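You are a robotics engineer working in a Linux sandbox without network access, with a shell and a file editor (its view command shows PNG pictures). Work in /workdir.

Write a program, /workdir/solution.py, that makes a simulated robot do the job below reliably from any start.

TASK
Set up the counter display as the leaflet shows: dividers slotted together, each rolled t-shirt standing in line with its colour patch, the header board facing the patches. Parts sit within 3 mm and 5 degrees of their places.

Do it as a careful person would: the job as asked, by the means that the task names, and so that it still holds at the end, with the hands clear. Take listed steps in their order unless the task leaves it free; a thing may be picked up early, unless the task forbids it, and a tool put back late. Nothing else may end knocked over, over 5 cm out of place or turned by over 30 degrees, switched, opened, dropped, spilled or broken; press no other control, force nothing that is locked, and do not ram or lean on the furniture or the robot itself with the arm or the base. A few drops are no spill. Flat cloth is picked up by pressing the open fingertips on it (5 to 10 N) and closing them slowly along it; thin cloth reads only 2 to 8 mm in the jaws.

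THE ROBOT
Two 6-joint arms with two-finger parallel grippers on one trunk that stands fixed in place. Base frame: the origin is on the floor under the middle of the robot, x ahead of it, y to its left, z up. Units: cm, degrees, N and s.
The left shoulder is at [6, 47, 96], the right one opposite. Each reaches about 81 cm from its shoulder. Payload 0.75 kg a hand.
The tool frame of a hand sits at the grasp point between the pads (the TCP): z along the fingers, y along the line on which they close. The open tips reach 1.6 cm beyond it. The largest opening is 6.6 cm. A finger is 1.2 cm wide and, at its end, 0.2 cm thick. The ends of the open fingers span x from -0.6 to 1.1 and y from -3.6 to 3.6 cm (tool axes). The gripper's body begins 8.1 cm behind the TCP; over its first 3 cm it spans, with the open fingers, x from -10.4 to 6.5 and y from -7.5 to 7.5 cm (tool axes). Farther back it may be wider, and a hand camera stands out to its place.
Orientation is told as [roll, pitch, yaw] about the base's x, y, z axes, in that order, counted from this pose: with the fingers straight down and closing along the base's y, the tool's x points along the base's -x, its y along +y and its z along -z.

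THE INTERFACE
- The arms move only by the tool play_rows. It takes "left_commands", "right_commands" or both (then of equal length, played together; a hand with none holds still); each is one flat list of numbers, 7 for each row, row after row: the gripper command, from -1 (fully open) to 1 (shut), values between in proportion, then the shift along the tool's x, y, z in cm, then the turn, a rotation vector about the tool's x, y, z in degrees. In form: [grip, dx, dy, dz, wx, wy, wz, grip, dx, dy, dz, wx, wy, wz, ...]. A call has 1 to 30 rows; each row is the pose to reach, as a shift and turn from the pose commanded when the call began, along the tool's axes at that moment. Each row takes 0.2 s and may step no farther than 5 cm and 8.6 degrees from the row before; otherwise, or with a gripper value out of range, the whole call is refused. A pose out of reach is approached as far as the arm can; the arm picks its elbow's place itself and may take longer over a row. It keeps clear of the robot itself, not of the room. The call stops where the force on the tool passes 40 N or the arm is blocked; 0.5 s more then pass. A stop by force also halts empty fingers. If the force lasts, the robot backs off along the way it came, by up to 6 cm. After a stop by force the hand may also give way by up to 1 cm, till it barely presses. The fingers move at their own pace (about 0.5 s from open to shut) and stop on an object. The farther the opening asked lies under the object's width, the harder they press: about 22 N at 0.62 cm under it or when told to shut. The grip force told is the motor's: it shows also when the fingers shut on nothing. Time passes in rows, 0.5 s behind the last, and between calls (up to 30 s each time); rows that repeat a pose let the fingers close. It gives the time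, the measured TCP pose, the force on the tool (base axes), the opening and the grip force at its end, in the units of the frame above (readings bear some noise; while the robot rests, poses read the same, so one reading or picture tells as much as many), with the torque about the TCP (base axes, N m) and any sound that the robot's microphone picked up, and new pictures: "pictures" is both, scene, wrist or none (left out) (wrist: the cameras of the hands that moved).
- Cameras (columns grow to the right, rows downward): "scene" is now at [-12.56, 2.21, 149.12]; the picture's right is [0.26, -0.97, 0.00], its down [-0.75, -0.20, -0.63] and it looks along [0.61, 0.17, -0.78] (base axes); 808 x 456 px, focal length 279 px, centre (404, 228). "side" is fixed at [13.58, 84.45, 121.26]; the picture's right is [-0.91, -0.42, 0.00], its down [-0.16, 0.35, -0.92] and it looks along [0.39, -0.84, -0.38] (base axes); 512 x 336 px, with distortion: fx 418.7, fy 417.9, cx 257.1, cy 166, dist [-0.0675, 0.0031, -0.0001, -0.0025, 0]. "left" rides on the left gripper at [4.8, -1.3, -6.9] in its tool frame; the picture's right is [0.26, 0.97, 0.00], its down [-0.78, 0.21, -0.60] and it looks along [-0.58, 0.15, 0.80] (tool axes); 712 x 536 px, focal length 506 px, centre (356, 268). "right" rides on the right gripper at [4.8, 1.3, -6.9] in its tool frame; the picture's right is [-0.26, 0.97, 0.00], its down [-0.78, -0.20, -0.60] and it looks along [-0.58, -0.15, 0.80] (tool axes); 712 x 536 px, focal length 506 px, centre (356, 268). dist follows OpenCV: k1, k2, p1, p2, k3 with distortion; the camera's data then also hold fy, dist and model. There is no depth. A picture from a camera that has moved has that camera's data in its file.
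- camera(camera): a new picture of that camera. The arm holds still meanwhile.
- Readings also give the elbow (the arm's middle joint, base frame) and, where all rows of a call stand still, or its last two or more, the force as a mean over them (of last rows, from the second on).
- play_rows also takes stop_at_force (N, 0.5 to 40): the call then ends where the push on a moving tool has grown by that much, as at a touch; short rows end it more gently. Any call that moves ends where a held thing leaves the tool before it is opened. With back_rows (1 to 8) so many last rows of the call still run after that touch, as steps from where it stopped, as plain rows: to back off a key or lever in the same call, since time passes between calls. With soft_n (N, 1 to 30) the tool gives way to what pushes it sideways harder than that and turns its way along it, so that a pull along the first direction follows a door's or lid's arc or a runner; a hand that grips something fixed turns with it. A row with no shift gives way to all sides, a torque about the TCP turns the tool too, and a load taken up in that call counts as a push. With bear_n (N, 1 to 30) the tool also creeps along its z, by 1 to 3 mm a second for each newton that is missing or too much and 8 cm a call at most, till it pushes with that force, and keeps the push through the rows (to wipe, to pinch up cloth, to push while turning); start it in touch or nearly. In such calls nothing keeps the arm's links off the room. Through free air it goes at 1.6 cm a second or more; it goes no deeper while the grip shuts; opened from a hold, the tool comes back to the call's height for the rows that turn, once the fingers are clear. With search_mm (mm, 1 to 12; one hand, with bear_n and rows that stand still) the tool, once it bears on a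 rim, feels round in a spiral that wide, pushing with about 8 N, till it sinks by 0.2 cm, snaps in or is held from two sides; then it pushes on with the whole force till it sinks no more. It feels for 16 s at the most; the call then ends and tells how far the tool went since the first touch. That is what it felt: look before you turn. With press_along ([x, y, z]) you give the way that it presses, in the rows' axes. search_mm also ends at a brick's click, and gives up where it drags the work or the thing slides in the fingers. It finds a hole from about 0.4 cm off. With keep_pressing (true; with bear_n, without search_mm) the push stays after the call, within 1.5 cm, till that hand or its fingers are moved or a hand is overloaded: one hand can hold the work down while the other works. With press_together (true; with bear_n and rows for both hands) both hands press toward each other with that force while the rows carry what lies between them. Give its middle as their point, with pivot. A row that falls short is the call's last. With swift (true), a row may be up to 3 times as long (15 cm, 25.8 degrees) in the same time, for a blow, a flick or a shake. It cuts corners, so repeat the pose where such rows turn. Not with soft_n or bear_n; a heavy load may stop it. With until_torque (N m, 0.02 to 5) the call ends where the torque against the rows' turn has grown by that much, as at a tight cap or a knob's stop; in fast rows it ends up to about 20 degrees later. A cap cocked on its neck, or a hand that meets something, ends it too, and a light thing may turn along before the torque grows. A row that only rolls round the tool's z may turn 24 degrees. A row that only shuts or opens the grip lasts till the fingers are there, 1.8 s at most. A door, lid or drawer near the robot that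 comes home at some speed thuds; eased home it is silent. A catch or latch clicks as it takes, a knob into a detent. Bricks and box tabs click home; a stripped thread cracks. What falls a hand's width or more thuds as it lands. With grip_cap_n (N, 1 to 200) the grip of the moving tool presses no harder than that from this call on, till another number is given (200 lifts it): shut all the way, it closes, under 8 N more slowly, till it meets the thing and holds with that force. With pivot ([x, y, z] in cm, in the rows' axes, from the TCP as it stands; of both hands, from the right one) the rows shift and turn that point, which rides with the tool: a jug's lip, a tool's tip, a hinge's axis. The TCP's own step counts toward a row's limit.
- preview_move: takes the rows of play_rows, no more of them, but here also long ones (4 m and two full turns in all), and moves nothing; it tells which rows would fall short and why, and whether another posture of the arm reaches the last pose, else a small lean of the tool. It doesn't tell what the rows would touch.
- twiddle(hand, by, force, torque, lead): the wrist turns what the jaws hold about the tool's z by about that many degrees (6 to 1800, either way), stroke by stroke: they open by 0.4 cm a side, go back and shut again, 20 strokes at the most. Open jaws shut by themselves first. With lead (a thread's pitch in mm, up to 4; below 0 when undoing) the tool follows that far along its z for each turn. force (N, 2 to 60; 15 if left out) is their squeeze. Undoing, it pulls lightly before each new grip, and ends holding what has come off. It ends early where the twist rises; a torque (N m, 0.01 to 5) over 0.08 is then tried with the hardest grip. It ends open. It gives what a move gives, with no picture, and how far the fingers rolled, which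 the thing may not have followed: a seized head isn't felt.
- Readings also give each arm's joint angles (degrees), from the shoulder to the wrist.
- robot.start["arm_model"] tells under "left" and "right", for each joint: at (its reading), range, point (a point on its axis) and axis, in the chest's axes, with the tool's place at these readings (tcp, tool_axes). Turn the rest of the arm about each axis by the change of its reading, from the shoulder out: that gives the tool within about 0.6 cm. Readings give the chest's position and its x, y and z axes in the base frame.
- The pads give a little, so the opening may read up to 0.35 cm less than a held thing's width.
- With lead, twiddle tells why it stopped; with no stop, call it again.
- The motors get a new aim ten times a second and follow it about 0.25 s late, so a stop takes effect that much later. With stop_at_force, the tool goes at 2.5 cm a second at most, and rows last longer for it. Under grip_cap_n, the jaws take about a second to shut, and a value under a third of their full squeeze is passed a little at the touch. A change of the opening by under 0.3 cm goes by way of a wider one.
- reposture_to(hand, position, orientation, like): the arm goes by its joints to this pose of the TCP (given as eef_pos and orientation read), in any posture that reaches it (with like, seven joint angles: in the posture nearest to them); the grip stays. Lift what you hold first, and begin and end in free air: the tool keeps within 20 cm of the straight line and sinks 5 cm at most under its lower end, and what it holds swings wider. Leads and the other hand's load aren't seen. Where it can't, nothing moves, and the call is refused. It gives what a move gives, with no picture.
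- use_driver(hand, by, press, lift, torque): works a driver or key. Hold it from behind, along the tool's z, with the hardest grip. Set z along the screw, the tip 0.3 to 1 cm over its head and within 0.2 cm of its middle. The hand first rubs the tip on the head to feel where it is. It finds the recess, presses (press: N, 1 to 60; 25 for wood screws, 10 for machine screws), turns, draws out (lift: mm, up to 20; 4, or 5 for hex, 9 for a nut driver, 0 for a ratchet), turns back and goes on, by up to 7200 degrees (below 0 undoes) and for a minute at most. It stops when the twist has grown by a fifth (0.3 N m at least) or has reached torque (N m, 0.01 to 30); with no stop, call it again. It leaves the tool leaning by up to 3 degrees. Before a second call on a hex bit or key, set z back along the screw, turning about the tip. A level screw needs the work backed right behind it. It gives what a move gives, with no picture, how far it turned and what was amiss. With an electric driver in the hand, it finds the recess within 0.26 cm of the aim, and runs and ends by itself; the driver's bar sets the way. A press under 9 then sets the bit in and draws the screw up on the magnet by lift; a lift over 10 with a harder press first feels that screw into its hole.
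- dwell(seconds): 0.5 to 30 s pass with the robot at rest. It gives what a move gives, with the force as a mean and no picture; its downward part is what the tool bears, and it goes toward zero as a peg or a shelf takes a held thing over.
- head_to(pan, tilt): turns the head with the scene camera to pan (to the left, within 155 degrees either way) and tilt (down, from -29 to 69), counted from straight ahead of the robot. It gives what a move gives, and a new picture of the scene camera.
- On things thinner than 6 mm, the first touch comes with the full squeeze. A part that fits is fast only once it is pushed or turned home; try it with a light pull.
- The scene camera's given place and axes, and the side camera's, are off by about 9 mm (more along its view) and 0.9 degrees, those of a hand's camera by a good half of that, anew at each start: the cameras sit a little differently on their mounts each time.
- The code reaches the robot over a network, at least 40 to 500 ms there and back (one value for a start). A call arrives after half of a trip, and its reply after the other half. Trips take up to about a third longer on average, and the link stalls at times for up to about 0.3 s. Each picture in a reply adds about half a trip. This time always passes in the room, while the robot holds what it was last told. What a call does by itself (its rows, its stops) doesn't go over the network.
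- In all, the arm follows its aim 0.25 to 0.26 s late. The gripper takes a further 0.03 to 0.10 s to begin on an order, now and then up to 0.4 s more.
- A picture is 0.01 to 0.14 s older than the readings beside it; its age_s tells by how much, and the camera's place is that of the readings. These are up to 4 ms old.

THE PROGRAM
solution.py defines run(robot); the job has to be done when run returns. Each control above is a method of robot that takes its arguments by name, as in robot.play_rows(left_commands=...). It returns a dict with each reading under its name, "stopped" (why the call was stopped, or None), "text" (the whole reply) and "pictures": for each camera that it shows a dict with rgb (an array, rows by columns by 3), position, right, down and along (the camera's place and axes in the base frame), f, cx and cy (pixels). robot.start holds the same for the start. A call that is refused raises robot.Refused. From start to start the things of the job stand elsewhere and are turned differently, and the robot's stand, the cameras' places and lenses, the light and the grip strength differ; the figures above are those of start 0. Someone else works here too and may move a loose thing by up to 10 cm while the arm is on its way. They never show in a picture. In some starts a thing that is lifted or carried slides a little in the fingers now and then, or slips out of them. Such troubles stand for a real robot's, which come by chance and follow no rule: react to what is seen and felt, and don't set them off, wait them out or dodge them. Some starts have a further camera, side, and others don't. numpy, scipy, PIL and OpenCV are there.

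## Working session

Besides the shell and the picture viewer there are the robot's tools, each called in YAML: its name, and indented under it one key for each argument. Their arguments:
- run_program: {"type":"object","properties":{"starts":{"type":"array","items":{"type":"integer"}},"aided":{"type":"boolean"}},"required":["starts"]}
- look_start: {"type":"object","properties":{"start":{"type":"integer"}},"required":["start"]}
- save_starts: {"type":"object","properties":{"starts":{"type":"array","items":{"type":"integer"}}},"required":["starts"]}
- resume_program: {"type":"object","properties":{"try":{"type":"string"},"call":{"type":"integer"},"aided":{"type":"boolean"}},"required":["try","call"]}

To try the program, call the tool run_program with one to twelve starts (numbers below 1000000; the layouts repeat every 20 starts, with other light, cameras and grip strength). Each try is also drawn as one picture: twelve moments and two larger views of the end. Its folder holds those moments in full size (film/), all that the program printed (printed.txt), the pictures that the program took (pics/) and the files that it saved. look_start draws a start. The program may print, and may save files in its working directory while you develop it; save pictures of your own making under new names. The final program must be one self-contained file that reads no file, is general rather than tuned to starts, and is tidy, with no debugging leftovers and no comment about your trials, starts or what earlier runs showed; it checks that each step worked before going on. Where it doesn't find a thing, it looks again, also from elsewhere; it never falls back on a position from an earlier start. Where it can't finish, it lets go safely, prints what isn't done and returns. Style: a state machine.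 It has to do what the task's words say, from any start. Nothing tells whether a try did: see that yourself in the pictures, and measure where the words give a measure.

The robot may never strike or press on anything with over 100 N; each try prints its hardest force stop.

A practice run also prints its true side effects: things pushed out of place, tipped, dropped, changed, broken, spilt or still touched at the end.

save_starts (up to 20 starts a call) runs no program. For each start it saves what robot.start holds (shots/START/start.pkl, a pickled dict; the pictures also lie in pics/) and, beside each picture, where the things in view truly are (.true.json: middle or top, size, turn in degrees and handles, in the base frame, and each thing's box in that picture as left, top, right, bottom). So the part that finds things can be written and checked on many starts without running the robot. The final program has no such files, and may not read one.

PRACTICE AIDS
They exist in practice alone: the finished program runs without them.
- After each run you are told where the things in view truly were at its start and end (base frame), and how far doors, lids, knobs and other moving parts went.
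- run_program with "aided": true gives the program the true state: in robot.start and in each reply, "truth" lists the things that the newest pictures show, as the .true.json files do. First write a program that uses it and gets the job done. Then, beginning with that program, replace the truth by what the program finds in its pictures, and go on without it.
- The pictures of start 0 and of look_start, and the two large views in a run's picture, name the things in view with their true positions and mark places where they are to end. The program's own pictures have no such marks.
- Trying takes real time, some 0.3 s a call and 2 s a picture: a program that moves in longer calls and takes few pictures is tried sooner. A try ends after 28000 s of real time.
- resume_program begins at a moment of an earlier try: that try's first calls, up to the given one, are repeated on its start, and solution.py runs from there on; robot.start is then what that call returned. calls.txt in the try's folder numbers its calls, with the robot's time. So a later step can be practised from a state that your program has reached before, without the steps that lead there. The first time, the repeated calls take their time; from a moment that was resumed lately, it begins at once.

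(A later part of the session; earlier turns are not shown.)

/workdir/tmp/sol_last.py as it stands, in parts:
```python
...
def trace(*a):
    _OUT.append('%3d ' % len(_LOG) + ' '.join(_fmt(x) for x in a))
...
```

run_program:
  starts: [24,25,26,27,28,29,30,31,32,33,34,35]
  aided: true

```text
start 24: the program ran to its end; ended at 1192 s after 381 calls; force stops 0; side effects: none; picture: runs/009_start24/film.png
truly, at the start (base frame, cm): long divider middle [43.7, 33.0, 78.0], turned -90.0 degrees; long divider middle [59.3, 33.0, 78.0], turned -90.0 degrees; short divider middle [38.5, 33.0, 78.0], turned -90.0 degrees; short divider middle [48.9, 33.0, 78.0], turned -90.0 degrees; short divider middle [54.1, 33.0, 78.0], turned -90.0 degrees; header board middle [64.5, 33.0, 83.4], turned -90.0 degrees; rolled pink t-shirt middle [61.5, -29.1, 79.7], turned -115.0 degrees; rolled pink t-shirt middle [61.5, -13.5, 79.7], turned -90.0 degrees; rolled pink t-shirt middle [61.5, -21.3, 79.7], turned -65.0 degrees; rolled yellow t-shirt middle [61.5, -36.9, 79.7], turned -40.0 degrees; rolled yellow t-shirt middle [41.5, -13.5, 79.7], turned -140.0 degrees; rolled yellow t-shirt middle [51.5, -29.1, 79.7], turned -115.0 degrees; rolled green t-shirt middle [41.5, -36.9, 79.7], turned -90.0 degrees; rolled green t-shirt middle [41.5, -29.1, 79.7], turned -65.0 degrees; rolled green t-shirt middle [51.5, -36.9, 79.7], turned -40.0 degrees; rolled blue t-shirt middle [41.5, -21.3, 79.7], turned -140.0 degrees
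truly, at the end (base frame, cm): long divider middle [53.9, 4.0, 78.6], turned -90.0 degrees; long divider middle [48.6, 4.0, 78.6], turned -90.0 degrees; short divider middle [51.2, 9.4, 78.6], turned 0.0 degrees; short divider middle [51.2, 4.1, 78.6], turned 0.0 degrees; short divider middle [51.2, -1.3, 78.6], turned 0.0 degrees; header board middle [64.5, 33.0, 83.4], turned -90.0 degrees; rolled pink t-shirt middle [56.4, 11.9, 80.3], turned -51.0 degrees; rolled pink t-shirt middle [45.8, 12.0, 80.3], turned -110.0 degrees; rolled pink t-shirt middle [51.2, 12.0, 80.3], turned -5.0 degrees; rolled yellow t-shirt middle [51.2, 6.8, 80.3], turned -30.0 degrees; rolled yellow t-shirt middle [56.5, 6.8, 80.3], turned -159.0 degrees; rolled yellow t-shirt middle [45.8, 6.8, 80.3], turned -73.0 degrees; rolled green t-shirt middle [56.5, 1.3, 80.3], turned -70.0 degrees; rolled green t-shirt middle [45.7, 1.4, 80.3], turned -45.0 degrees; rolled green t-shirt middle [51.3, 1.4, 80.3], turned -16.0 degrees; rolled blue t-shirt middle [56.4, -3.9, 80.3], turned -140.0 degrees
calls 381 done 17 cpu 163

start 25: the program ran to its end; ended at 1236 s after 387 calls; force stops 0; side effects: none; picture: runs/009_start25/film.png
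truly, at the start (base frame, cm): long divider middle [43.7, 33.0, 78.0], turned -90.0 degrees; long divider middle [59.3, 33.0, 78.0], turned -90.0 degrees; short divider middle [38.5, 33.0, 78.0], turned -90.0 degrees; short divider middle [48.9, 33.0, 78.0], turned -90.0 degrees; short divider middle [54.1, 33.0, 78.0], turned -90.0 degrees; header board middle [64.5, 33.0, 83.4], turned -90.0 degrees; rolled pink t-shirt middle [61.5, -29.1, 79.7], turned -115.0 degrees; rolled pink t-shirt middle [61.5, -13.5, 79.7], turned -90.0 degrees; rolled pink t-shirt middle [61.5, -21.3, 79.7], turned -65.0 degrees; rolled yellow t-shirt middle [61.5, -36.9, 79.7], turned -40.0 degrees; rolled yellow t-shirt middle [41.5, -13.5, 79.7], turned -140.0 degrees; rolled yellow t-shirt middle [51.5, -29.1, 79.7], turned -115.0 degrees; rolled green t-shirt middle [41.5, -36.9, 79.7], turned -90.0 degrees; rolled green t-shirt middle [41.5, -29.1, 79.7], turned -65.0 degrees; rolled green t-shirt middle [51.5, -36.9, 79.7], turned -40.0 degrees; rolled blue t-shirt middle [41.5, -21.3, 79.7], turned -140.0 degrees
truly, at the end (base frame, cm): long divider middle [53.9, 4.1, 78.6], turned -90.0 degrees; long divider middle [48.6, 4.1, 78.6], turned -90.0 degrees; short divider middle [51.3, 9.4, 78.6], turned 0.0 degrees; short divider middle [51.3, 4.1, 78.6], turned 0.0 degrees; short divider middle [51.2, -1.2, 78.6], turned 0.0 degrees; header board middle [64.5, 33.0, 83.4], turned -90.0 degrees; rolled pink t-shirt middle [56.4, 11.9, 80.3], turned -65.0 degrees; rolled pink t-shirt middle [46.0, 12.0, 80.3], turned -110.0 degrees; rolled pink t-shirt middle [51.2, 12.0, 80.3], turned -15.0 degrees; rolled yellow t-shirt middle [51.4, 6.6, 80.3], turned -30.0 degrees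; rolled yellow t-shirt middle [56.7, 6.7, 80.3], turned -160.0 degrees; rolled yellow t-shirt middle [45.9, 6.5, 80.3], turned -65.0 degrees; rolled green t-shirt middle [56.5, 1.5, 80.3], turned -60.0 degrees; rolled green t-shirt middle [46.0, 1.5, 80.3], turned -45.0 degrees; rolled green t-shirt middle [51.4, 1.5, 80.3], turned 0.0 degrees; rolled blue t-shirt middle [46.0, -3.8, 80.3], turned -140.0 degrees
calls 387 done 17 cpu 168

start 26: the program ran to its end; ended at 1180 s after 384 calls; force stops 0; side effects: dt roll6 is still touched; picture: runs/009_start26/film.png
truly, at the start (base frame, cm): long divider middle [43.7, 33.0, 78.0], turned -90.0 degrees; long divider middle [59.3, 33.0, 78.0], turned -90.0 degrees; short divider middle [38.5, 33.0, 78.0], turned -90.0 degrees; short divider middle [48.9, 33.0, 78.0], turned -90.0 degrees; short divider middle [54.1, 33.0, 78.0], turned -90.0 degrees; header board middle [64.5, 33.0, 83.4], turned -90.0 degrees; rolled pink t-shirt middle [61.5, -29.1, 79.7], turned -115.0 degrees; rolled pink t-shirt middle [61.5, -13.5, 79.7], turned -90.0 degrees; rolled pink t-shirt middle [61.5, -21.3, 79.7], turned -65.0 degrees; rolled yellow t-shirt middle [61.5, -36.9, 79.7], turned -40.0 degrees; rolled yellow t-shirt middle [41.5, -13.5, 79.7], turned -140.0 degrees; rolled yellow t-shirt middle [51.5, -29.1, 79.7], turned -115.0 degrees; rolled green t-shirt middle [41.5, -36.9, 79.7], turned -90.0 degrees; rolled green t-shirt middle [41.5, -29.1, 79.7], turned -65.0 degrees; rolled green t-shirt middle [51.5, -36.9, 79.7], turned -40.0 degrees; rolled blue t-shirt middle [41.5, -21.3, 79.7], turned -140.0 degrees
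truly, at the end (base frame, cm): long divider middle [53.8, 4.2, 78.6], turned -90.0 degrees; long divider middle [48.5, 4.0, 78.6], turned -90.0 degrees; short divider middle [51.1, 9.4, 78.6], turned 1.0 degrees; short divider middle [51.2, 4.1, 78.6], turned 1.0 degrees; short divider middle [51.2, -1.2, 78.6], turned 2.0 degrees; header board middle [64.5, 33.0, 83.4], turned -90.0 degrees; rolled pink t-shirt middle [56.5, 12.0, 80.3], turned -25.0 degrees; rolled pink t-shirt middle [45.9, 12.0, 80.3], turned -110.0 degrees; rolled pink t-shirt middle [51.0, 12.0, 80.3], turned -15.0 degrees; rolled yellow t-shirt middle [51.2, 6.7, 80.3], turned -29.0 degrees; rolled yellow t-shirt middle [56.3, 7.0, 80.3], turned -160.0 degrees; rolled yellow t-shirt middle [45.9, 6.8, 80.3], turned -74.0 degrees; rolled green t-shirt middle [51.4, -4.8, 88.2], turned -72.0 degrees; rolled green t-shirt middle [41.5, -29.1, 79.7], turned -65.0 degrees; rolled green t-shirt middle [51.5, -36.9, 79.7], turned -40.0 degrees; rolled blue t-shirt middle [41.5, -21.3, 79.7], turned -140.0 degrees
+ [self.lead(q, np.zeros(6))], picture)
           ~~~~~~~~~^^^^^^^^^^^^^^^^^^^^^^^^^^^^^^^^^^^^^^^^^^^^^^^^^^^^^^^^^^^^^^^^^^^^^
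  File "solution.py", line 812, in play
    reply = self.note(self.robot.play_rows(**options))
                      ~~~~~~~~~~~~~~~~~~~~^^^^^^^^^^^
  File "solution.py", line 1478, in f
    rep = getattr(s.r, n)(**k)
           ~~~~~~~~~~~~^^
Refused: row 1 steps farther than a row can; nothing moved

calls 383 done 11 cpu 157

start 27: the program ran to its end; ended at 1173 s after 379 calls; force stops 0; side effects: none; picture: runs/009_start27/film.png
truly, at the start (base frame, cm): long divider middle [43.7, 33.0, 78.0], turned -90.0 degrees; long divider middle [59.3, 33.0, 78.0], turned -90.0 degrees; short divider middle [38.5, 33.0, 78.0], turned -90.0 degrees; short divider middle [48.9, 33.0, 78.0], turned -90.0 degrees; short divider middle [54.1, 33.0, 78.0], turned -90.0 degrees; header board middle [64.5, 33.0, 83.4], turned -90.0 degrees; rolled pink t-shirt middle [61.5, -29.1, 79.7], turned -115.0 degrees; rolled pink t-shirt middle [61.5, -13.5, 79.7], turned -90.0 degrees; rolled pink t-shirt middle [61.5, -21.3, 79.7], turned -65.0 degrees; rolled yellow t-shirt middle [61.5, -36.9, 79.7], turned -40.0 degrees; rolled yellow t-shirt middle [41.5, -13.5, 79.7], turned -140.0 degrees; rolled yellow t-shirt middle [51.5, -29.1, 79.7], turned -115.0 degrees; rolled green t-shirt middle [41.5, -36.9, 79.7], turned -90.0 degrees; rolled green t-shirt middle [41.5, -29.1, 79.7], turned -65.0 degrees; rolled green t-shirt middle [51.5, -36.9, 79.7], turned -40.0 degrees; rolled blue t-shirt middle [41.5, -21.3, 79.7], turned -140.0 degrees
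truly, at the end (base frame, cm): long divider middle [53.9, 4.0, 78.6], turned -90.0 degrees; long divider middle [48.6, 4.1, 78.6], turned -90.0 degrees; short divider middle [51.3, 9.3, 78.6], turned 0.0 degrees; short divider middle [51.3, 4.0, 78.6], turned 0.0 degrees; short divider middle [51.3, -1.2, 78.6], turned 0.0 degrees; header board middle [64.5, 33.0, 83.4], turned -90.0 degrees; rolled pink t-shirt middle [56.6, 12.0, 80.3], turned -52.0 degrees; rolled pink t-shirt middle [46.0, 11.9, 80.3], turned -110.0 degrees; rolled pink t-shirt middle [51.2, 12.0, 80.3], turned -15.0 degrees; rolled yellow t-shirt middle [51.4, 6.8, 80.3], turned -30.0 degrees; rolled yellow t-shirt middle [56.6, 6.6, 80.3], turned -160.0 degrees; rolled yellow t-shirt middle [46.1, 6.8, 80.3], turned -75.0 degrees; rolled green t-shirt middle [56.6, 1.4, 80.3], turned -70.0 degrees; rolled green t-shirt middle [46.0, 1.4, 80.3], turned -55.0 degrees; rolled green t-shirt middle [51.1, 1.3, 80.3], turned 0.0 degrees; rolled blue t-shirt middle [45.9, -3.9, 80.3], turned -130.0 degrees
calls 379 done 17 cpu 165

start 28: the program ran to its end; ended at 1365 s after 356 calls; force stops 0; side effects: none; picture: runs/009_start28/film.png
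truly, at the start (base frame, cm): long divider middle [43.7, 33.0, 78.0], turned -90.0 degrees; long divider middle [59.3, 33.0, 78.0], turned -90.0 degrees; short divider middle [38.5, 33.0, 78.0], turned -90.0 degrees; short divider middle [48.9, 33.0, 78.0], turned -90.0 degrees; short divider middle [54.1, 33.0, 78.0], turned -90.0 degrees; header board middle [64.5, 33.0, 83.4], turned -90.0 degrees; rolled pink t-shirt middle [61.5, -29.1, 79.7], turned -115.0 degrees; rolled pink t-shirt middle [61.5, -13.5, 79.7], turned -90.0 degrees; rolled pink t-shirt middle [61.5, -21.3, 79.7], turned -65.0 degrees; rolled yellow t-shirt middle [61.5, -36.9, 79.7], turned -40.0 degrees; rolled yellow t-shirt middle [41.5, -13.5, 79.7], turned -140.0 degrees; rolled yellow t-shirt middle [51.5, -29.1, 79.7], turned -115.0 degrees; rolled green t-shirt middle [41.5, -36.9, 79.7], turned -90.0 degrees; rolled green t-shirt middle [41.5, -29.1, 79.7], turned -65.0 degrees; rolled green t-shirt middle [51.5, -36.9, 79.7], turned -40.0 degrees; rolled blue t-shirt middle [41.5, -21.3, 79.7], turned -140.0 degrees
truly, at the end (base frame, cm): long divider middle [53.9, 4.1, 78.6], turned -90.0 degrees; long divider middle [48.6, 4.1, 78.6], turned -90.0 degrees; short divider middle [51.2, 9.3, 78.6], turned 0.0 degrees; short divider middle [51.2, 4.0, 78.6], turned 0.0 degrees; short divider middle [51.2, -1.2, 78.6], turned 0.0 degrees; header board middle [64.5, 33.0, 83.4], turned -90.0 degrees; rolled pink t-shirt middle [56.7, 12.0, 80.3], turned -44.0 degrees; rolled pink t-shirt middle [46.1, 11.9, 80.3], turned -49.0 degrees; rolled pink t-shirt middle [51.1, 11.8, 80.3], turned -24.0 degrees; rolled yellow t-shirt middle [61.5, -36.9, 79.7], turned -40.0 degrees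; rolled yellow t-shirt middle [56.5, 6.7, 80.3], turned -159.0 degrees; rolled yellow t-shirt middle [51.5, -29.1, 79.7], turned -115.0 degrees; rolled green t-shirt middle [41.5, -36.9, 79.7], turned -90.0 degrees; rolled green t-shirt middle [41.5, -29.1, 79.7], turned -65.0 degrees; rolled green t-shirt middle [51.5, -36.9, 79.7], turned -40.0 degrees; rolled blue t-shirt middle [41.5, -21.3, 79.7], turned -140.0 degrees
calls 356 done 9 cpu 178

start 29: the program ran to its end; ended at 992 s after 293 calls; force stops 0; side effects: dt roll6 is still touched; picture: runs/009_start29/film.png
truly, at the start (base frame, cm): long divider middle [43.7, 33.0, 78.0], turned -90.0 degrees; long divider middle [59.3, 33.0, 78.0], turned -90.0 degrees; short divider middle [38.5, 33.0, 78.0], turned -90.0 degrees; short divider middle [48.9, 33.0, 78.0], turned -90.0 degrees; short divider middle [54.1, 33.0, 78.0], turned -90.0 degrees; header board middle [64.5, 33.0, 83.4], turned -90.0 degrees; rolled pink t-shirt middle [61.5, -29.1, 79.7], turned -115.0 degrees; rolled pink t-shirt middle [61.5, -13.5, 79.7], turned -90.0 degrees; rolled pink t-shirt middle [61.5, -21.3, 79.7], turned -65.0 degrees; rolled yellow t-shirt middle [61.5, -36.9, 79.7], turned -40.0 degrees; rolled yellow t-shirt middle [41.5, -13.5, 79.7], turned -140.0 degrees; rolled yellow t-shirt middle [51.5, -29.1, 79.7], turned -115.0 degrees; rolled green t-shirt middle [41.5, -36.9, 79.7], turned -90.0 degrees; rolled green t-shirt middle [41.5, -29.1, 79.7], turned -65.0 degrees; rolled green t-shirt middle [51.5, -36.9, 79.7], turned -40.0 degrees; rolled blue t-shirt middle [41.5, -21.3, 79.7], turned -140.0 degrees
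truly, at the end (base frame, cm): long divider middle [54.0, 3.9, 78.6], turned -90.0 degrees; long divider middle [48.7, 3.9, 78.6], turned -90.0 degrees; short divider middle [51.4, 9.2, 78.6], turned 0.0 degrees; short divider middle [51.4, 4.0, 78.6], turned 0.0 degrees; short divider middle [51.4, -1.4, 78.6], turned 0.0 degrees; header board middle [64.5, 33.0, 83.4], turned -90.0 degrees; rolled pink t-shirt middle [56.7, 12.0, 80.3], turned -65.0 degrees; rolled pink t-shirt middle [46.0, 12.0, 80.3], turned -110.0 degrees; rolled pink t-shirt middle [51.3, 11.9, 80.3], turned -15.0 degrees; rolled yellow t-shirt middle [51.5, 6.6, 80.3], turned -30.0 degrees; rolled yellow t-shirt middle [56.6, 6.6, 80.3], turned -160.0 degrees; rolled yellow t-shirt middle [46.0, 6.5, 80.3], turned -75.0 degrees; rolled green t-shirt middle [41.7, -37.0, 84.6], turned -91.0 degrees; rolled green t-shirt middle [41.5, -29.1, 79.7], turned -65.0 degrees; rolled green t-shirt middle [51.5, -36.9, 79.7], turned -40.0 degrees; rolled blue t-shirt middle [41.5, -21.3, 79.7], turned -140.0 degrees
+ [self.lead(q, np.zeros(6))], picture)
           ~~~~~~~~~^^^^^^^^^^^^^^^^^^^^^^^^^^^^^^^^^^^^^^^^^^^^^^^^^^^^^^^^^^^^^^^^^^^^^
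  File "solution.py", line 812, in play
    reply = self.note(self.robot.play_rows(**options))
                      ~~~~~~~~~~~~~~~~~~~~^^^^^^^^^^^
  File "solution.py", line 1478, in f
    rep = getattr(s.r, n)(**k)
           ~~~~~~~~~~~~^^
Refused: row 1 steps farther than a row can; nothing moved

calls 292 done 11 cpu 136

start 30: the program ran to its end; ended at 286 s after 53 calls; force stops 0; side effects: none; picture: runs/009_start30/film.png
truly, at the start (base frame, cm): long divider middle [43.7, 33.0, 78.0], turned -90.0 degrees; long divider middle [59.3, 33.0, 78.0], turned -90.0 degrees; short divider middle [38.5, 33.0, 78.0], turned -90.0 degrees; short divider middle [48.9, 33.0, 78.0], turned -90.0 degrees; short divider middle [54.1, 33.0, 78.0], turned -90.0 degrees; header board middle [64.5, 33.0, 83.4], turned -90.0 degrees; rolled pink t-shirt middle [61.5, -29.1, 79.7], turned -115.0 degrees; rolled pink t-shirt middle [61.5, -13.5, 79.7], turned -90.0 degrees; rolled pink t-shirt middle [61.5, -21.3, 79.7], turned -65.0 degrees; rolled yellow t-shirt middle [61.5, -36.9, 79.7], turned -40.0 degrees; rolled yellow t-shirt middle [41.5, -13.5, 79.7], turned -140.0 degrees; rolled yellow t-shirt middle [51.5, -29.1, 79.7], turned -115.0 degrees; rolled green t-shirt middle [41.5, -36.9, 79.7], turned -90.0 degrees; rolled green t-shirt middle [41.5, -29.1, 79.7], turned -65.0 degrees; rolled green t-shirt middle [51.5, -36.9, 79.7], turned -40.0 degrees; rolled blue t-shirt middle [41.5, -21.3, 79.7], turned -140.0 degrees
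truly, at the end (base frame, cm): long divider middle [43.7, 33.0, 78.0], turned -90.0 degrees; long divider middle [59.3, 33.0, 78.0], turned -90.0 degrees; short divider middle [38.5, 33.0, 78.0], turned -90.0 degrees; short divider middle [48.9, 33.0, 78.0], turned -90.0 degrees; short divider middle [54.1, 33.0, 78.0], turned -90.0 degrees; header board middle [64.5, 33.0, 83.4], turned -90.0 degrees; rolled pink t-shirt middle [61.5, -29.1, 79.7], turned -115.0 degrees; rolled pink t-shirt middle [61.5, -13.5, 79.7], turned -90.0 degrees; rolled pink t-shirt middle [61.5, -21.3, 79.7], turned -65.0 degrees; rolled yellow t-shirt middle [61.5, -36.9, 79.7], turned -40.0 degrees; rolled yellow t-shirt middle [41.5, -13.5, 79.7], turned -140.0 degrees; rolled yellow t-shirt middle [51.5, -29.1, 79.7], turned -115.0 degrees; rolled green t-shirt middle [41.5, -36.9, 79.7], turned -90.0 degrees; rolled green t-shirt middle [41.5, -29.1, 79.7], turned -65.0 degrees; rolled green t-shirt middle [51.5, -36.9, 79.7], turned -40.0 degrees; rolled blue t-shirt middle [41.5, -21.3, 79.7], turned -140.0 degrees
calls 53 done 0 cpu 110

start 31: the program did not end by itself; ended at 126 s after 29 calls; force stops 0; side effects: none; picture: runs/009_start31/film.png
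truly, at the start (base frame, cm): long divider middle [43.7, 33.0, 78.0], turned -90.0 degrees; long divider middle [59.3, 33.0, 78.0], turned -90.0 degrees; short divider middle [38.5, 33.0, 78.0], turned -90.0 degrees; short divider middle [48.9, 33.0, 78.0], turned -90.0 degrees; short divider middle [54.1, 33.0, 78.0], turned -90.0 degrees; header board middle [64.5, 33.0, 83.4], turned -90.0 degrees; rolled pink t-shirt middle [61.5, -29.1, 79.7], turned -115.0 degrees; rolled pink t-shirt middle [61.5, -13.5, 79.7], turned -90.0 degrees; rolled pink t-shirt middle [61.5, -21.3, 79.7], turned -65.0 degrees; rolled yellow t-shirt middle [61.5, -36.9, 79.7], turned -40.0 degrees; rolled yellow t-shirt middle [41.5, -13.5, 79.7], turned -140.0 degrees; rolled yellow t-shirt middle [51.5, -29.1, 79.7], turned -115.0 degrees; rolled green t-shirt middle [41.5, -36.9, 79.7], turned -90.0 degrees; rolled green t-shirt middle [41.5, -29.1, 79.7], turned -65.0 degrees; rolled green t-shirt middle [51.5, -36.9, 79.7], turned -40.0 degrees; rolled blue t-shirt middle [41.5, -21.3, 79.7], turned -140.0 degrees
truly, at the end (base frame, cm): long divider middle [43.7, 33.0, 78.0], turned -90.0 degrees; long divider middle [59.3, 33.0, 78.0], turned -90.0 degrees; short divider middle [38.5, 33.0, 78.0], turned -90.0 degrees; short divider middle [48.9, 33.0, 78.0], turned -90.0 degrees; short divider middle [54.1, 33.0, 78.0], turned -90.0 degrees; header board middle [64.5, 33.0, 83.4], turned -90.0 degrees; rolled pink t-shirt middle [61.5, -29.1, 79.7], turned -115.0 degrees; rolled pink t-shirt middle [61.5, -13.5, 79.7], turned -90.0 degrees; rolled pink t-shirt middle [61.5, -21.3, 79.7], turned -65.0 degrees; rolled yellow t-shirt middle [61.5, -36.9, 79.7], turned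 -40.0 degrees; rolled yellow t-shirt middle [41.5, -13.5, 79.7], turned -140.0 degrees; rolled yellow t-shirt middle [51.5, -29.1, 79.7], turned -115.0 degrees; rolled green t-shirt middle [41.5, -36.9, 79.7], turned -90.0 degrees; rolled green t-shirt middle [41.5, -29.1, 79.7], turned -65.0 degrees; rolled green t-shirt middle [51.5, -36.9, 79.7], turned -40.0 degrees; rolled blue t-shirt middle [41.5, -21.3, 79.7], turned -140.0 degrees

start 32: the program ran to its end; ended at 1182 s after 399 calls; force stops 0; side effects: none; picture: runs/009_start32/film.png
truly, at the start (base frame, cm): long divider middle [43.7, 33.0, 78.0], turned -90.0 degrees; long divider middle [59.3, 33.0, 78.0], turned -90.0 degrees; short divider middle [38.5, 33.0, 78.0], turned -90.0 degrees; short divider middle [48.9, 33.0, 78.0], turned -90.0 degrees; short divider middle [54.1, 33.0, 78.0], turned -90.0 degrees; header board middle [64.5, 33.0, 83.4], turned -90.0 degrees; rolled pink t-shirt middle [61.5, -29.1, 79.7], turned -115.0 degrees; rolled pink t-shirt middle [61.5, -13.5, 79.7], turned -90.0 degrees; rolled pink t-shirt middle [61.5, -21.3, 79.7], turned -65.0 degrees; rolled yellow t-shirt middle [61.5, -36.9, 79.7], turned -40.0 degrees; rolled yellow t-shirt middle [41.5, -13.5, 79.7], turned -140.0 degrees; rolled yellow t-shirt middle [51.5, -29.1, 79.7], turned -115.0 degrees; rolled green t-shirt middle [41.5, -36.9, 79.7], turned -90.0 degrees; rolled green t-shirt middle [41.5, -29.1, 79.7], turned -65.0 degrees; rolled green t-shirt middle [51.5, -36.9, 79.7], turned -40.0 degrees; rolled blue t-shirt middle [41.5, -21.3, 79.7], turned -140.0 degrees
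truly, at the end (base frame, cm): long divider middle [53.9, 3.9, 78.6], turned -90.0 degrees; long divider middle [48.6, 3.9, 78.6], turned -90.0 degrees; short divider middle [51.3, 9.3, 78.6], turned 0.0 degrees; short divider middle [51.3, 4.0, 78.6], turned 0.0 degrees; short divider middle [51.3, -1.4, 78.6], turned 0.0 degrees; header board middle [59.3, 4.1, 84.0], turned -90.0 degrees; rolled pink t-shirt middle [56.6, 11.9, 80.3], turned -35.0 degrees; rolled pink t-shirt middle [46.0, 11.8, 80.3], turned -114.0 degrees; rolled pink t-shirt middle [51.3, 12.1, 80.3], turned -15.0 degrees; rolled yellow t-shirt middle [51.3, 6.7, 80.3], turned -40.0 degrees; rolled yellow t-shirt middle [56.6, 6.6, 80.3], turned -160.0 degrees; rolled yellow t-shirt middle [46.0, 6.6, 80.3], turned -125.0 degrees; rolled green t-shirt middle [56.7, 1.4, 80.3], turned -70.0 degrees; rolled green t-shirt middle [46.1, 1.4, 80.3], turned -45.0 degrees; rolled green t-shirt middle [51.3, 1.5, 80.3], turned -10.0 degrees; rolled blue t-shirt middle [56.4, -4.0, 80.3], turned -140.0 degrees
calls 399 done 18 cpu 169

start 33: the program ran to its end; ended at 1311 s after 408 calls; force stops 0; side effects: none; picture: runs/009_start33/film.png
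truly, at the start (base frame, cm): long divider middle [43.7, 33.0, 78.0], turned -90.0 degrees; long divider middle [59.3, 33.0, 78.0], turned -90.0 degrees; short divider middle [38.5, 33.0, 78.0], turned -90.0 degrees; short divider middle [48.9, 33.0, 78.0], turned -90.0 degrees; short divider middle [54.1, 33.0, 78.0], turned -90.0 degrees; header board middle [64.5, 33.0, 83.4], turned -90.0 degrees; rolled pink t-shirt middle [61.5, -29.1, 79.7], turned -115.0 degrees; rolled pink t-shirt middle [61.5, -13.5, 79.7], turned -90.0 degrees; rolled pink t-shirt middle [61.5, -21.3, 79.7], turned -65.0 degrees; rolled yellow t-shirt middle [61.5, -36.9, 79.7], turned -40.0 degrees; rolled yellow t-shirt middle [41.5, -13.5, 79.7], turned -140.0 degrees; rolled yellow t-shirt middle [51.5, -29.1, 79.7], turned -115.0 degrees; rolled green t-shirt middle [41.5, -36.9, 79.7], turned -90.0 degrees; rolled green t-shirt middle [41.5, -29.1, 79.7], turned -65.0 degrees; rolled green t-shirt middle [51.5, -36.9, 79.7], turned -40.0 degrees; rolled blue t-shirt middle [41.5, -21.3, 79.7], turned -140.0 degrees
truly, at the end (base frame, cm): long divider middle [53.9, 4.0, 78.6], turned -90.0 degrees; long divider middle [48.7, 4.0, 78.6], turned -90.0 degrees; short divider middle [51.3, 9.3, 78.6], turned 0.0 degrees; short divider middle [51.3, 4.0, 78.6], turned 0.0 degrees; short divider middle [51.3, -1.3, 78.6], turned 0.0 degrees; header board middle [59.3, 4.0, 84.0], turned -90.0 degrees; rolled pink t-shirt middle [56.6, 11.9, 80.3], turned -36.0 degrees; rolled pink t-shirt middle [46.1, 12.0, 80.3], turned -111.0 degrees; rolled pink t-shirt middle [51.4, 12.0, 80.3], turned -16.0 degrees; rolled yellow t-shirt middle [51.3, 6.8, 80.3], turned -30.0 degrees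; rolled yellow t-shirt middle [56.6, 6.7, 80.3], turned -160.0 degrees; rolled yellow t-shirt middle [46.0, 6.8, 80.3], turned -76.0 degrees; rolled green t-shirt middle [56.6, 1.5, 80.3], turned -66.0 degrees; rolled green t-shirt middle [46.0, 1.3, 80.3], turned -46.0 degrees; rolled green t-shirt middle [51.2, 1.5, 80.3], turned -1.0 degrees; rolled blue t-shirt middle [45.9, -3.9, 80.3], turned -141.0 degrees
calls 408 done 18 cpu 170

start 34: the program ran to its end; ended at 1004 s after 315 calls; force stops 0; side effects: dt roll6 is still touched; picture: runs/009_start34/film.png
truly, at the start (base frame, cm): long divider middle [43.7, 33.0, 78.0], turned -90.0 degrees; long divider middle [59.3, 33.0, 78.0], turned -90.0 degrees; short divider middle [38.5, 33.0, 78.0], turned -90.0 degrees; short divider middle [48.9, 33.0, 78.0], turned -90.0 degrees; short divider middle [54.1, 33.0, 78.0], turned -90.0 degrees; header board middle [64.5, 33.0, 83.4], turned -90.0 degrees; rolled pink t-shirt middle [61.5, -29.1, 79.7], turned -115.0 degrees; rolled pink t-shirt middle [61.5, -13.5, 79.7], turned -90.0 degrees; rolled pink t-shirt middle [61.5, -21.3, 79.7], turned -65.0 degrees; rolled yellow t-shirt middle [61.5, -36.9, 79.7], turned -40.0 degrees; rolled yellow t-shirt middle [41.5, -13.5, 79.7], turned -140.0 degrees; rolled yellow t-shirt middle [51.5, -29.1, 79.7], turned -115.0 degrees; rolled green t-shirt middle [41.5, -36.9, 79.7], turned -90.0 degrees; rolled green t-shirt middle [41.5, -29.1, 79.7], turned -65.0 degrees; rolled green t-shirt middle [51.5, -36.9, 79.7], turned -40.0 degrees; rolled blue t-shirt middle [41.5, -21.3, 79.7], turned -140.0 degrees
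truly, at the end (base frame, cm): long divider middle [53.9, 3.9, 78.6], turned -90.0 degrees; long divider middle [48.7, 4.0, 78.6], turned -90.0 degrees; short divider middle [51.3, 9.3, 78.6], turned -1.0 degrees; short divider middle [51.3, 4.0, 78.6], turned 0.0 degrees; short divider middle [51.3, -1.3, 78.6], turned 0.0 degrees; header board middle [64.5, 33.0, 83.4], turned -90.0 degrees; rolled pink t-shirt middle [56.6, 11.9, 80.3], turned -55.0 degrees; rolled pink t-shirt middle [46.0, 11.9, 80.3], turned -45.0 degrees; rolled pink t-shirt middle [51.3, 11.9, 80.3], turned -17.0 degrees; rolled yellow t-shirt middle [51.2, 6.7, 80.3], turned -29.0 degrees; rolled yellow t-shirt middle [56.6, 6.8, 80.3], turned -160.0 degrees; rolled yellow t-shirt middle [46.0, 6.7, 80.3], turned -65.0 degrees; rolled green t-shirt middle [41.4, -37.1, 83.3], turned -90.0 degrees; rolled green t-shirt middle [41.5, -29.1, 79.7], turned -65.0 degrees; rolled green t-shirt middle [51.5, -36.9, 79.7], turned -40.0 degrees; rolled blue t-shirt middle [41.5, -21.3, 79.7], turned -140.0 degrees
+ [self.lead(q, np.zeros(6))], picture)
           ~~~~~~~~~^^^^^^^^^^^^^^^^^^^^^^^^^^^^^^^^^^^^^^^^^^^^^^^^^^^^^^^^^^^^^^^^^^^^^
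  File "solution.py", line 812, in play
    reply = self.note(self.robot.play_rows(**options))
                      ~~~~~~~~~~~~~~~~~~~~^^^^^^^^^^^
  File "solution.py", line 1478, in f
    rep = getattr(s.r, n)(**k)
           ~~~~~~~~~~~~^^
Refused: row 1 steps farther than a row can; nothing moved

calls 314 done 11 cpu 138

start 35: the program ran to its end; ended at 1370 s after 407 calls; force stops 0; side effects: none; picture: runs/009_start35/film.png
truly, at the start (base frame, cm): long divider middle [43.7, 33.0, 78.0], turned -90.0 degrees; long divider middle [59.3, 33.0, 78.0], turned -90.0 degrees; short divider middle [38.5, 33.0, 78.0], turned -90.0 degrees; short divider middle [48.9, 33.0, 78.0], turned -90.0 degrees; short divider middle [54.1, 33.0, 78.0], turned -90.0 degrees; header board middle [64.5, 33.0, 83.4], turned -90.0 degrees; rolled pink t-shirt middle [61.5, -29.1, 79.7], turned -115.0 degrees; rolled pink t-shirt middle [61.5, -13.5, 79.7], turned -90.0 degrees; rolled pink t-shirt middle [61.5, -21.3, 79.7], turned -65.0 degrees; rolled yellow t-shirt middle [61.5, -36.9, 79.7], turned -40.0 degrees; rolled yellow t-shirt middle [41.5, -13.5, 79.7], turned -140.0 degrees; rolled yellow t-shirt middle [51.5, -29.1, 79.7], turned -115.0 degrees; rolled green t-shirt middle [41.5, -36.9, 79.7], turned -90.0 degrees; rolled green t-shirt middle [41.5, -29.1, 79.7], turned -65.0 degrees; rolled green t-shirt middle [51.5, -36.9, 79.7], turned -40.0 degrees; rolled blue t-shirt middle [41.5, -21.3, 79.7], turned -140.0 degrees
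truly, at the end (base frame, cm): long divider middle [53.9, 4.0, 78.6], turned -90.0 degrees; long divider middle [48.6, 3.9, 78.6], turned -90.0 degrees; short divider middle [51.3, 9.3, 78.6], turned 0.0 degrees; short divider middle [51.2, 4.0, 78.6], turned 0.0 degrees; short divider middle [51.3, -1.3, 78.6], turned 0.0 degrees; header board middle [59.2, 4.1, 84.0], turned -90.0 degrees; rolled pink t-shirt middle [56.5, 12.0, 80.3], turned -55.0 degrees; rolled pink t-shirt middle [46.1, 11.9, 80.3], turned -110.0 degrees; rolled pink t-shirt middle [51.2, 11.9, 80.3], turned -15.0 degrees; rolled yellow t-shirt middle [51.1, 6.7, 80.3], turned -30.0 degrees; rolled yellow t-shirt middle [56.6, 6.7, 80.3], turned -160.0 degrees; rolled yellow t-shirt middle [45.8, 6.6, 80.3], turned -65.0 degrees; rolled green t-shirt middle [56.5, 1.2, 80.3], turned -60.0 degrees; rolled green t-shirt middle [45.9, 1.5, 80.3], turned -45.0 degrees; rolled green t-shirt middle [51.2, 1.3, 80.3], turned -10.0 degrees; rolled blue t-shirt middle [56.5, -3.8, 80.3], turned -130.0 degrees
calls 407 done 18 cpu 177
```

```bash
cd /workdir; for s in 24 25 27 28 30; do echo "#### $s"; grep -vE "look|settle|^ *[0-9]+ end" runs/009_start$s/trace.txt | tail -12 | cut -c1-200; done; ls runs/009_start31; cat runs/009_start31/printed.txt | tail; tail -3 runs/009_start31/calls.txt | cut -c1-200; grep -h "shut\|STOPPED" runs/009_*/trace.txt | sort | uniq -c
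```

```text
#### 24
364 == plan right t-3 [51.66 -13.47 75.23] -> [46.06 -3.88 75.80] cost 1.89 tilt 24 grip [-0.17 0.00 8.23] yaw [40.00 50.27] str [48.77 51.04]
368 grasp -> carry t=1159 w 4.26
369 carry -> align t=1164 w 4.26
374 down 4.37 True tool [-0.09 -0.01 -0.01 -0.13 0.28 0.01] part [-0.07 0.02 0.03 -0.13 0.24 -0.00] tray [51.52 4.10 75.20] 0.27 w 4.26
376 down -0.10 True tool [-0.06 0.16 0.04 0.15 0.32 -0.02] part [-0.10 0.15 0.09 0.08 0.28 0.03] tray [51.52 4.11 75.20] 0.27 w 4.26
376 insert -> centre t=1179 w 4.26
376 centre [-0.10 0.15 -0.00]
377 centre [0.01 0.11 -0.00]
377 centre -> release t=1184 w 4.26
381 placed t-shirt [[0.98 42] [1.00 46]] [0.05 0.45] [0.02 0.09 0.00 0.45 -0.04 -0.08]
381 choose -> finish t=1192
381 finish -> None t=1192
#### 25
371 placed t-shirt [[0.91 43] [1.00 45]] [0.08 0.09] [0.01 -0.07 0.02 0.08 -0.04 -0.06]
371 == plan right t-3 [41.67 -21.64 75.10] -> [46.16 -4.29 75.67] cost 1.32 tilt 16 grip [-0.01 0.00 8.24] yaw [40.00 40.06] str [38.50 53.37]
375 grasp -> carry t=1205 w 4.27
376 carry -> align t=1210 w 4.27
381 down 4.37 True tool [0.06 0.09 0.22 0.17 -0.11 0.25] part [0.04 0.08 0.19 0.11 -0.03 0.23] tray [51.65 3.68 75.07] 0.04 w 4.27
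383 down -0.10 True tool [0.08 0.12 0.11 0.44 -0.26 -0.14] part [0.03 0.10 0.18 -0.08 0.37 -0.15] tray [51.65 3.69 75.07] 0.05 w 4.27
383 insert -> centre t=1227 w 4.27
383 centre [0.03 0.10 0.00]
383 centre -> release t=1227 w 4.27
387 placed t-shirt [[0.98 42] [1.00 42]] [0.15 0.37] [0.04 0.12 0.02 -0.21 0.31 -0.15]
387 choose -> finish t=1236
387 finish -> None t=1236
#### 27
363 placed t-shirt [[0.98 41] [0.97 58]] [0.17 0.26] [0.14 0.11 0.01 0.26 0.03 -0.27]
363 == plan right t-3 [41.61 -21.00 74.90] -> [46.09 -3.63 75.47] cost 1.24 tilt 20 grip [-0.09 0.00 8.24] yaw [40.00 49.98] str [37.03 51.90]
367 grasp -> carry t=1143 w 4.25
368 carry -> align t=1148 w 4.25
373 down 4.37 True tool [0.10 0.07 0.14 0.12 -0.18 -0.02] part [0.09 0.03 0.13 -0.01 -0.09 -0.02] tray [51.59 4.33 74.87] -0.01 w 4.25
375 down -0.10 True tool [0.02 -0.04 0.10 0.08 -0.08 -0.20] part [-0.07 -0.04 0.12 -0.06 0.27 -0.26] tray [51.59 4.33 74.87] -0.01 w 4.25
375 insert -> centre t=1164 w 4.25
375 centre [-0.07 -0.04 0.00]
375 centre -> release t=1164 w 4.25
379 placed t-shirt [[0.95 42] [0.96 57]] [0.05 0.24] [-0.05 0.05 0.01 0.18 0.15 -0.26]
379 choose -> finish t=1173
379 finish -> None t=1173
#### 28
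354 check t-shirt [52.34 -13.44 75.05] 0.80 1190.00
354 check t-shirt [51.71 11.87 75.65] 0.79 601.00
354 check t-shirt [52.68 -36.85 74.97] 0.81 792.00
354 check t-shirt [57.31 12.10 75.65] 0.81 551.00
354 check t-shirt [42.56 -29.14 75.03] 0.80 653.00
354 check t-shirt [42.45 -21.35 75.05] 0.83 765.00
354 check t-shirt [62.65 -36.71 74.99] 0.79 795.00
354 check t-shirt [42.67 -36.97 74.99] 0.80 537.00
354 search -> choose t=1356 w 6.56
354 == plan right t-1 [62.65 -36.71 74.99] -> [51.87 6.73 75.65] cost 6.35 tilt 40 grip [-0.48 0.00 8.14] yaw [40.00 50.57] str [47.03 58.21]
356 search -> finish t=1365 w 6.56
356 finish -> None t=1365 w 6.56
#### 30
 53 found short divider [54.46 33.24 75.94] 0.30 125.59 0.61 1831.00 None
 53 found short divider [54.40 33.28 75.96] 0.31 111.57 0.60 1831.00 None
 53 found short divider [49.24 33.04 76.02] -0.13 43.68 0.56 1677.00 None
 53 found long divider [44.47 33.21 76.03] -0.02 37.61 0.51 1993.00 None
 53 found short divider [49.16 33.06 76.12] 0.50 33.81 0.56 1676.00 None
 53 found short divider [49.18 33.16 76.05] 0.28 33.39 0.55 1671.00 None
 53 found short divider [49.27 33.24 75.91] 0.60 29.94 0.54 1674.00 None
 53 found long divider [44.42 33.17 76.15] -0.11 24.88 0.53 1989.00 None
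 53 found short divider [39.15 33.19 76.24] 0.06 8.82 0.51 1322.00 None
 53 found short divider [38.83 33.01 76.18] -0.18 0.36 0.54 1261.00 None
 53 search -> finish t=286
 53 finish -> None t=286
calls.txt
film
film.png
ov
pics
printed.txt
solution.py
27 115.1 s play_rows
28 120.5 s play_rows
29 126.3 s play_rows
     11   2 shut 0.00
     11   5 shut 0.00
```

```bash
cd /workdir; cat runs/009_start31/printed.txt; cat runs/009_start31/calls.txt | tail -4; ls runs/009_start31/ov | tr '\n' ' '; echo; echo "--- 30"; head -40 runs/009_start30/trace.txt | cut -c1-170; echo "--- 28"; grep -n "" runs/009_start28/trace.txt | grep -E "search|plan" | tail -8 | cut -c1-200; grep -A2 "plan right t-1 \[62" runs/009_start28/trace.txt | cut -c1-200
```

```text
26 109.4 s play_rows
27 115.1 s play_rows
28 120.5 s play_rows
29 126.3 s play_rows
010.jpg 011.jpg 012.jpg 013.jpg 015.jpg 016.jpg 017.jpg 018.jpg 020.jpg 021.jpg 022.jpg 023.jpg 025.jpg 026.jpg 027.jpg 028.jpg 
--- 30
  2 shut 0.00
  5 shut 0.00
  7 find_tray -> survey t=11
 10  look 10 l cam 0.79 tr:0.84/901 [-0.60 -1.19 -0.76 0.00 0.00 0.74] 0.4s
 11  look 11 l cam 1.25 tr:0.78/456 [-0.03 0.07 -0.19 0.00 0.00 0.83] 0.2s
 12  look 12 l cam 1.43 tr:0.96/597 [-0.14 1.15 1.35 0.00 0.00 0.55] 0.2s
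 13  look 13 l cam 0.00 tr:0.63/648 0.2s
 15  look 15 l cam 0.00 tr:0.56/459 0.2s
 16  look 16 l cam 0.39 tr:0.71/423 [0.45 -0.05 0.11 0.00 0.00 0.14] 0.2s
 17  look 17 l cam 0.00 tr:0.46/87 0.2s
 18  look 18 l cam 0.00 tr:0.62/63 0.2s
 20  look 20 r cam 1.50 tr:0.93/881 [-0.85 -0.62 -0.49 0.00 0.00 -0.79] 0.4s
 21  look 21 r cam 0.58 tr:0.88/821 [-0.13 0.06 -0.06 0.00 0.00 -0.23] 0.2s
 22  look 22 r cam 0.08 tr:0.92/725 [-0.07 0.01 0.01 0.00 0.00 -0.07] 0.2s
 23  look 23 r cam 0.07 tr:0.75/914 0.2s
 24  look 24 r cam 0.04 tr:0.86/503 0.2s
 25  look 25 r cam 0.02 tr:0.79/915 [0.04 -0.03 -0.03 0.00 0.00 0.00] 0.2s
 26  look 26 r cam 0.01 tr:0.88/262 0.2s
 27  look 27 r cam 0.01 tr:0.83/145 0.2s
 28 found t-shirt [52.07 -28.99 76.06] -0.00 149.32 1.00 306.00 1
 28 found t-shirt [42.06 -29.06 76.04] -0.00 146.91 0.99 306.00 2
 28 found t-shirt [41.98 -21.25 76.07] -0.00 131.03 0.95 300.00 3
 28 found t-shirt [42.00 -13.45 76.03] -0.00 123.57 0.96 281.00 1
 28 found t-shirt [52.15 -36.81 75.97] -0.00 120.86 0.97 267.00 2
 28 found t-shirt [52.00 -21.20 76.07] 0.00 105.43 0.87 297.00 3
 28 found t-shirt [51.98 -13.39 76.04] 0.00 98.69 0.82 323.00 3
 28 found t-shirt [62.02 -21.12 76.07] 0.00 93.30 0.76 387.00 0
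 28 found t-shirt [62.16 -36.75 76.01] 0.00 92.93 0.82 298.00 1
 28 found t-shirt [42.11 -36.82 76.03] -0.00 92.82 0.97 196.00 2
 28 found t-shirt [62.01 -13.33 76.02] -0.00 86.29 0.78 347.00 0
 28 found t-shirt [62.08 -28.94 76.03] -0.00 80.62 0.79 308.00 0
 28 found long divider [61.04 3.92 76.08] -0.32 42.27 0.76 289.00 None
 28 found header board [65.68 33.53 76.15] -2.90 39.29 0.59 705.00 None
 28 found header board [65.32 33.47 76.21] -1.39 34.84 0.65 704.00 None
 28 found header board [65.45 33.59 76.18] -2.00 29.95 0.63 712.00 None
 28 found long divider [61.07 33.48 76.06] -0.50 27.27 0.57 796.00 None
 28 found long divider [61.08 33.48 76.01] -0.64 26.87 0.56 797.00 None
 28 found header board [67.80 55.81 76.04] -0.42 10.05 0.55 452.00 None
 28 found long divider [44.92 33.53 76.22] 0.38 5.66 0.50 875.00 None
 28 found short divider [54.99 33.45 76.21] -0.16 1.03 0.51 684.00 None
--- 28
279:263 == plan right t-1 [62.73 -36.82 74.95] -> [51.82 6.74 75.65] cost 6.42 tilt 40 grip [-0.48 0.00 8.14] yaw [40.00 50.71] str [47.06 58.22]
319:294 search -> choose t=1049 w 6.56
320:294 == plan right t-1 [62.70 -36.76 74.96] -> [51.88 6.74 75.65] cost 6.42 tilt 40 grip [-0.48 0.00 8.14] yaw [40.00 50.59] str [47.06 58.24]
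360:324 search -> choose t=1204 w 6.56
361:324 == plan right t-1 [62.67 -36.73 74.98] -> [51.87 6.73 75.65] cost 6.37 tilt 40 grip [-0.48 0.00 8.14] yaw [40.00 50.58] str [47.04 58.22]
401:354 search -> choose t=1356 w 6.56
402:354 == plan right t-1 [62.65 -36.71 74.99] -> [51.87 6.73 75.65] cost 6.35 tilt 40 grip [-0.48 0.00 8.14] yaw [40.00 50.57] str [47.03 58.21]
404:356 search -> finish t=1365 w 6.56
263 == plan right t-1 [62.73 -36.82 74.95] -> [51.82 6.74 75.65] cost 6.42 tilt 40 grip [-0.48 0.00 8.14] yaw [40.00 50.71] str [47.06 58.22]
266  look 266 r cam 0.00 t-1:0.42/50 [0.00 0.00 0.00 0.00 0.00 0.00] 0.3s
270  look 270 l cam 0.01 tr:0.88/794 0.5s
--
294 == plan right t-1 [62.70 -36.76 74.96] -> [51.88 6.74 75.65] cost 6.42 tilt 40 grip [-0.48 0.00 8.14] yaw [40.00 50.59] str [47.06 58.24]
296  look 296 r cam 0.00 t-1:0.45/49 [0.00 0.00 0.00 0.00 0.00 0.00] 0.3s
300  look 300 l cam 0.00 tr:0.88/795 0.6s
--
324 == plan right t-1 [62.67 -36.73 74.98] -> [51.87 6.73 75.65] cost 6.37 tilt 40 grip [-0.48 0.00 8.14] yaw [40.00 50.58] str [47.04 58.22]
326  look 326 r cam 0.00 t-1:0.37/52 [0.00 0.00 0.00 0.00 0.00 0.00] 0.2s
330  look 330 l cam 0.01 tr:0.89/795 0.5s
--
354 == plan right t-1 [62.65 -36.71 74.99] -> [51.87 6.73 75.65] cost 6.35 tilt 40 grip [-0.48 0.00 8.14] yaw [40.00 50.57] str [47.03 58.21]
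356  look 356 r cam 0.00 t-1:0.38/53 [0.00 0.00 0.00 0.00 0.00 0.00] 0.2s
356 search -> finish t=1365 w 6.56
```

```bash
cd /workdir; for s in 24 25 26 27 28 29 32 33 34 35; do python - $s <<'EOF'
import sys,re,numpy as np
s=sys.argv[1]
for l in open(f'/workdir/runs/009_start{s}/trace.txt'):
    if ' look ' in l:
        v=[np.array(x.split(),float) for x in re.findall(r'\[([^\]]*)\]',l)]
        if v and int(l.split()[0])>32 and (np.abs(v[-1][:3]).max()>0.25 or np.abs(v[-1][3:]).max()>2.2): print(s,l[:170].rstrip())
EOF
done | head -60
```

```text
24  57  look 57 r cam 0.00 tr:0.97/761 lo*:0.88/206 [0.48 0.02 0.12 -0.11 2.93 0.44] 0.6s
24 162  look 162 r cam 0.00 tr:0.96/763 t-0*:0.83/86 [0.10 0.01 0.66 0.01 -0.15 -0.00] 0.4s
24 231  look 231 r cam 0.01 tr:0.98/663 t-1*:0.92/88 [0.27 0.02 -0.03 0.02 0.16 -0.01] 0.6s
24 237  look 237 r cam 0.00 tr:0.98/635 t-1*:0.94/36 [0.09 -0.00 0.34 -0.01 -0.88 0.01] 0.6s
24 273  look 273 l cam 0.00 tr:0.93/594 t-1*:0.97/32 [0.29 0.00 0.46 0.01 -0.25 -0.01] 0.6s
24 302  look 302 l cam 0.00 tr:0.92/719 t-2*:0.93/87 [0.76 -0.01 1.19 0.00 0.60 -0.00] 0.6s
26  41  look 41 r cam 0.03 tr:0.98/720 lo*:0.94/172 [0.20 0.02 0.00 -0.34 2.28 0.11] 0.6s
26  43  look 43 r cam 0.02 tr:0.99/756 lo*:0.95/149 [-0.04 0.04 -0.00 0.00 0.00 0.08] [0.34 0.02 -0.11 -0.30 5.66 -0.07] 0.5s
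26  52  look 52 r cam 0.01 tr:0.98/760 lo*:0.94/148 [0.15 0.01 -0.06 -0.15 2.76 0.03] 0.5s
26 172  look 172 r cam 0.02 t-0:0.12/41 t-0:0.88/74 t-1:0.16/83 [0.37 0.36 0.02 0.03 0.00 0.00] 0.3s
26 206  look 206 r cam 0.03 tr:0.53/17 t-0:0.97/74 t-0:0.43/81 [0.18 0.30 0.03 -0.01 0.03 -0.00] 0.3s
26 305  look 305 l cam 0.01 tr:0.90/757 t-1*:0.86/83 [-0.26 -0.03 0.04 -0.12 -0.45 0.10] 0.6s
26 372  look 372 l cam 0.00 tr:0.89/777 sh:0.43/14 t-2*:0.92/87 [0.93 -0.03 -1.00 0.18 10.49 0.01] 0.7s
26 381  look 381 l cam 0.00 tr:0.90/778 sh:0.50/14 t-2*:0.85/88 [0.97 -0.04 -1.85 0.26 15.57 -0.06] 0.7s
28 143  look 143 r cam 0.02 t-0:0.33/33 t-0:0.56/62 t-1:0.56/96 [-0.29 -0.01 -0.01 0.01 -0.05 -0.00] 0.3s
28 149  look 149 l cam 0.01 tr:0.90/718 t-0*:0.98/81 [-0.09 0.00 0.41 0.01 0.68 -0.00] 0.6s
28 186  look 186 l cam 0.01 tr:0.88/695 t-0*:0.94/80 [-0.06 0.05 0.32 -0.39 -0.01 0.11] 0.5s
28 221  look 221 l cam 0.01 tr:0.86/712 t-0*:0.95/84 [0.22 0.02 0.29 -0.07 0.45 0.04] 0.4s
29 201  look 201 r cam 0.01 tr:0.97/775 t-0*:0.88/84 [0.30 0.01 -0.04 -0.01 0.89 -0.00] 0.5s
29 290  look 290 r cam 0.02 t-2*:0.84/58 [-0.24 0.05 0.31 -0.34 -2.46 0.27] 0.3s
32 349  look 349 l cam 0.00 tr:0.88/707 sh:0.59/17 t-3*:0.94/87 [0.20 0.00 0.33 -0.13 0.42 0.05] 0.5s
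33 125  look 125 r cam 0.00 tr:0.97/600 sh*:0.91/91 [0.44 0.00 0.15 -0.07 3.83 -0.08] 0.5s
33 287  look 287 l cam 0.00 tr:0.94/751 t-2*:0.87/82 [0.26 -0.02 -0.20 -0.10 0.24 0.08] 0.8s
34 105  look 105 r cam 0.00 tr:0.94/726 sh*:0.80/138 [0.07 -0.01 0.58 -0.28 -2.94 -0.40] 0.5s
34 115  look 115 r cam 0.00 tr:0.95/682 sh*:0.67/51 he:0.54/93 [0.17 0.01 -0.14 -0.09 2.74 -0.00] 0.8s
```

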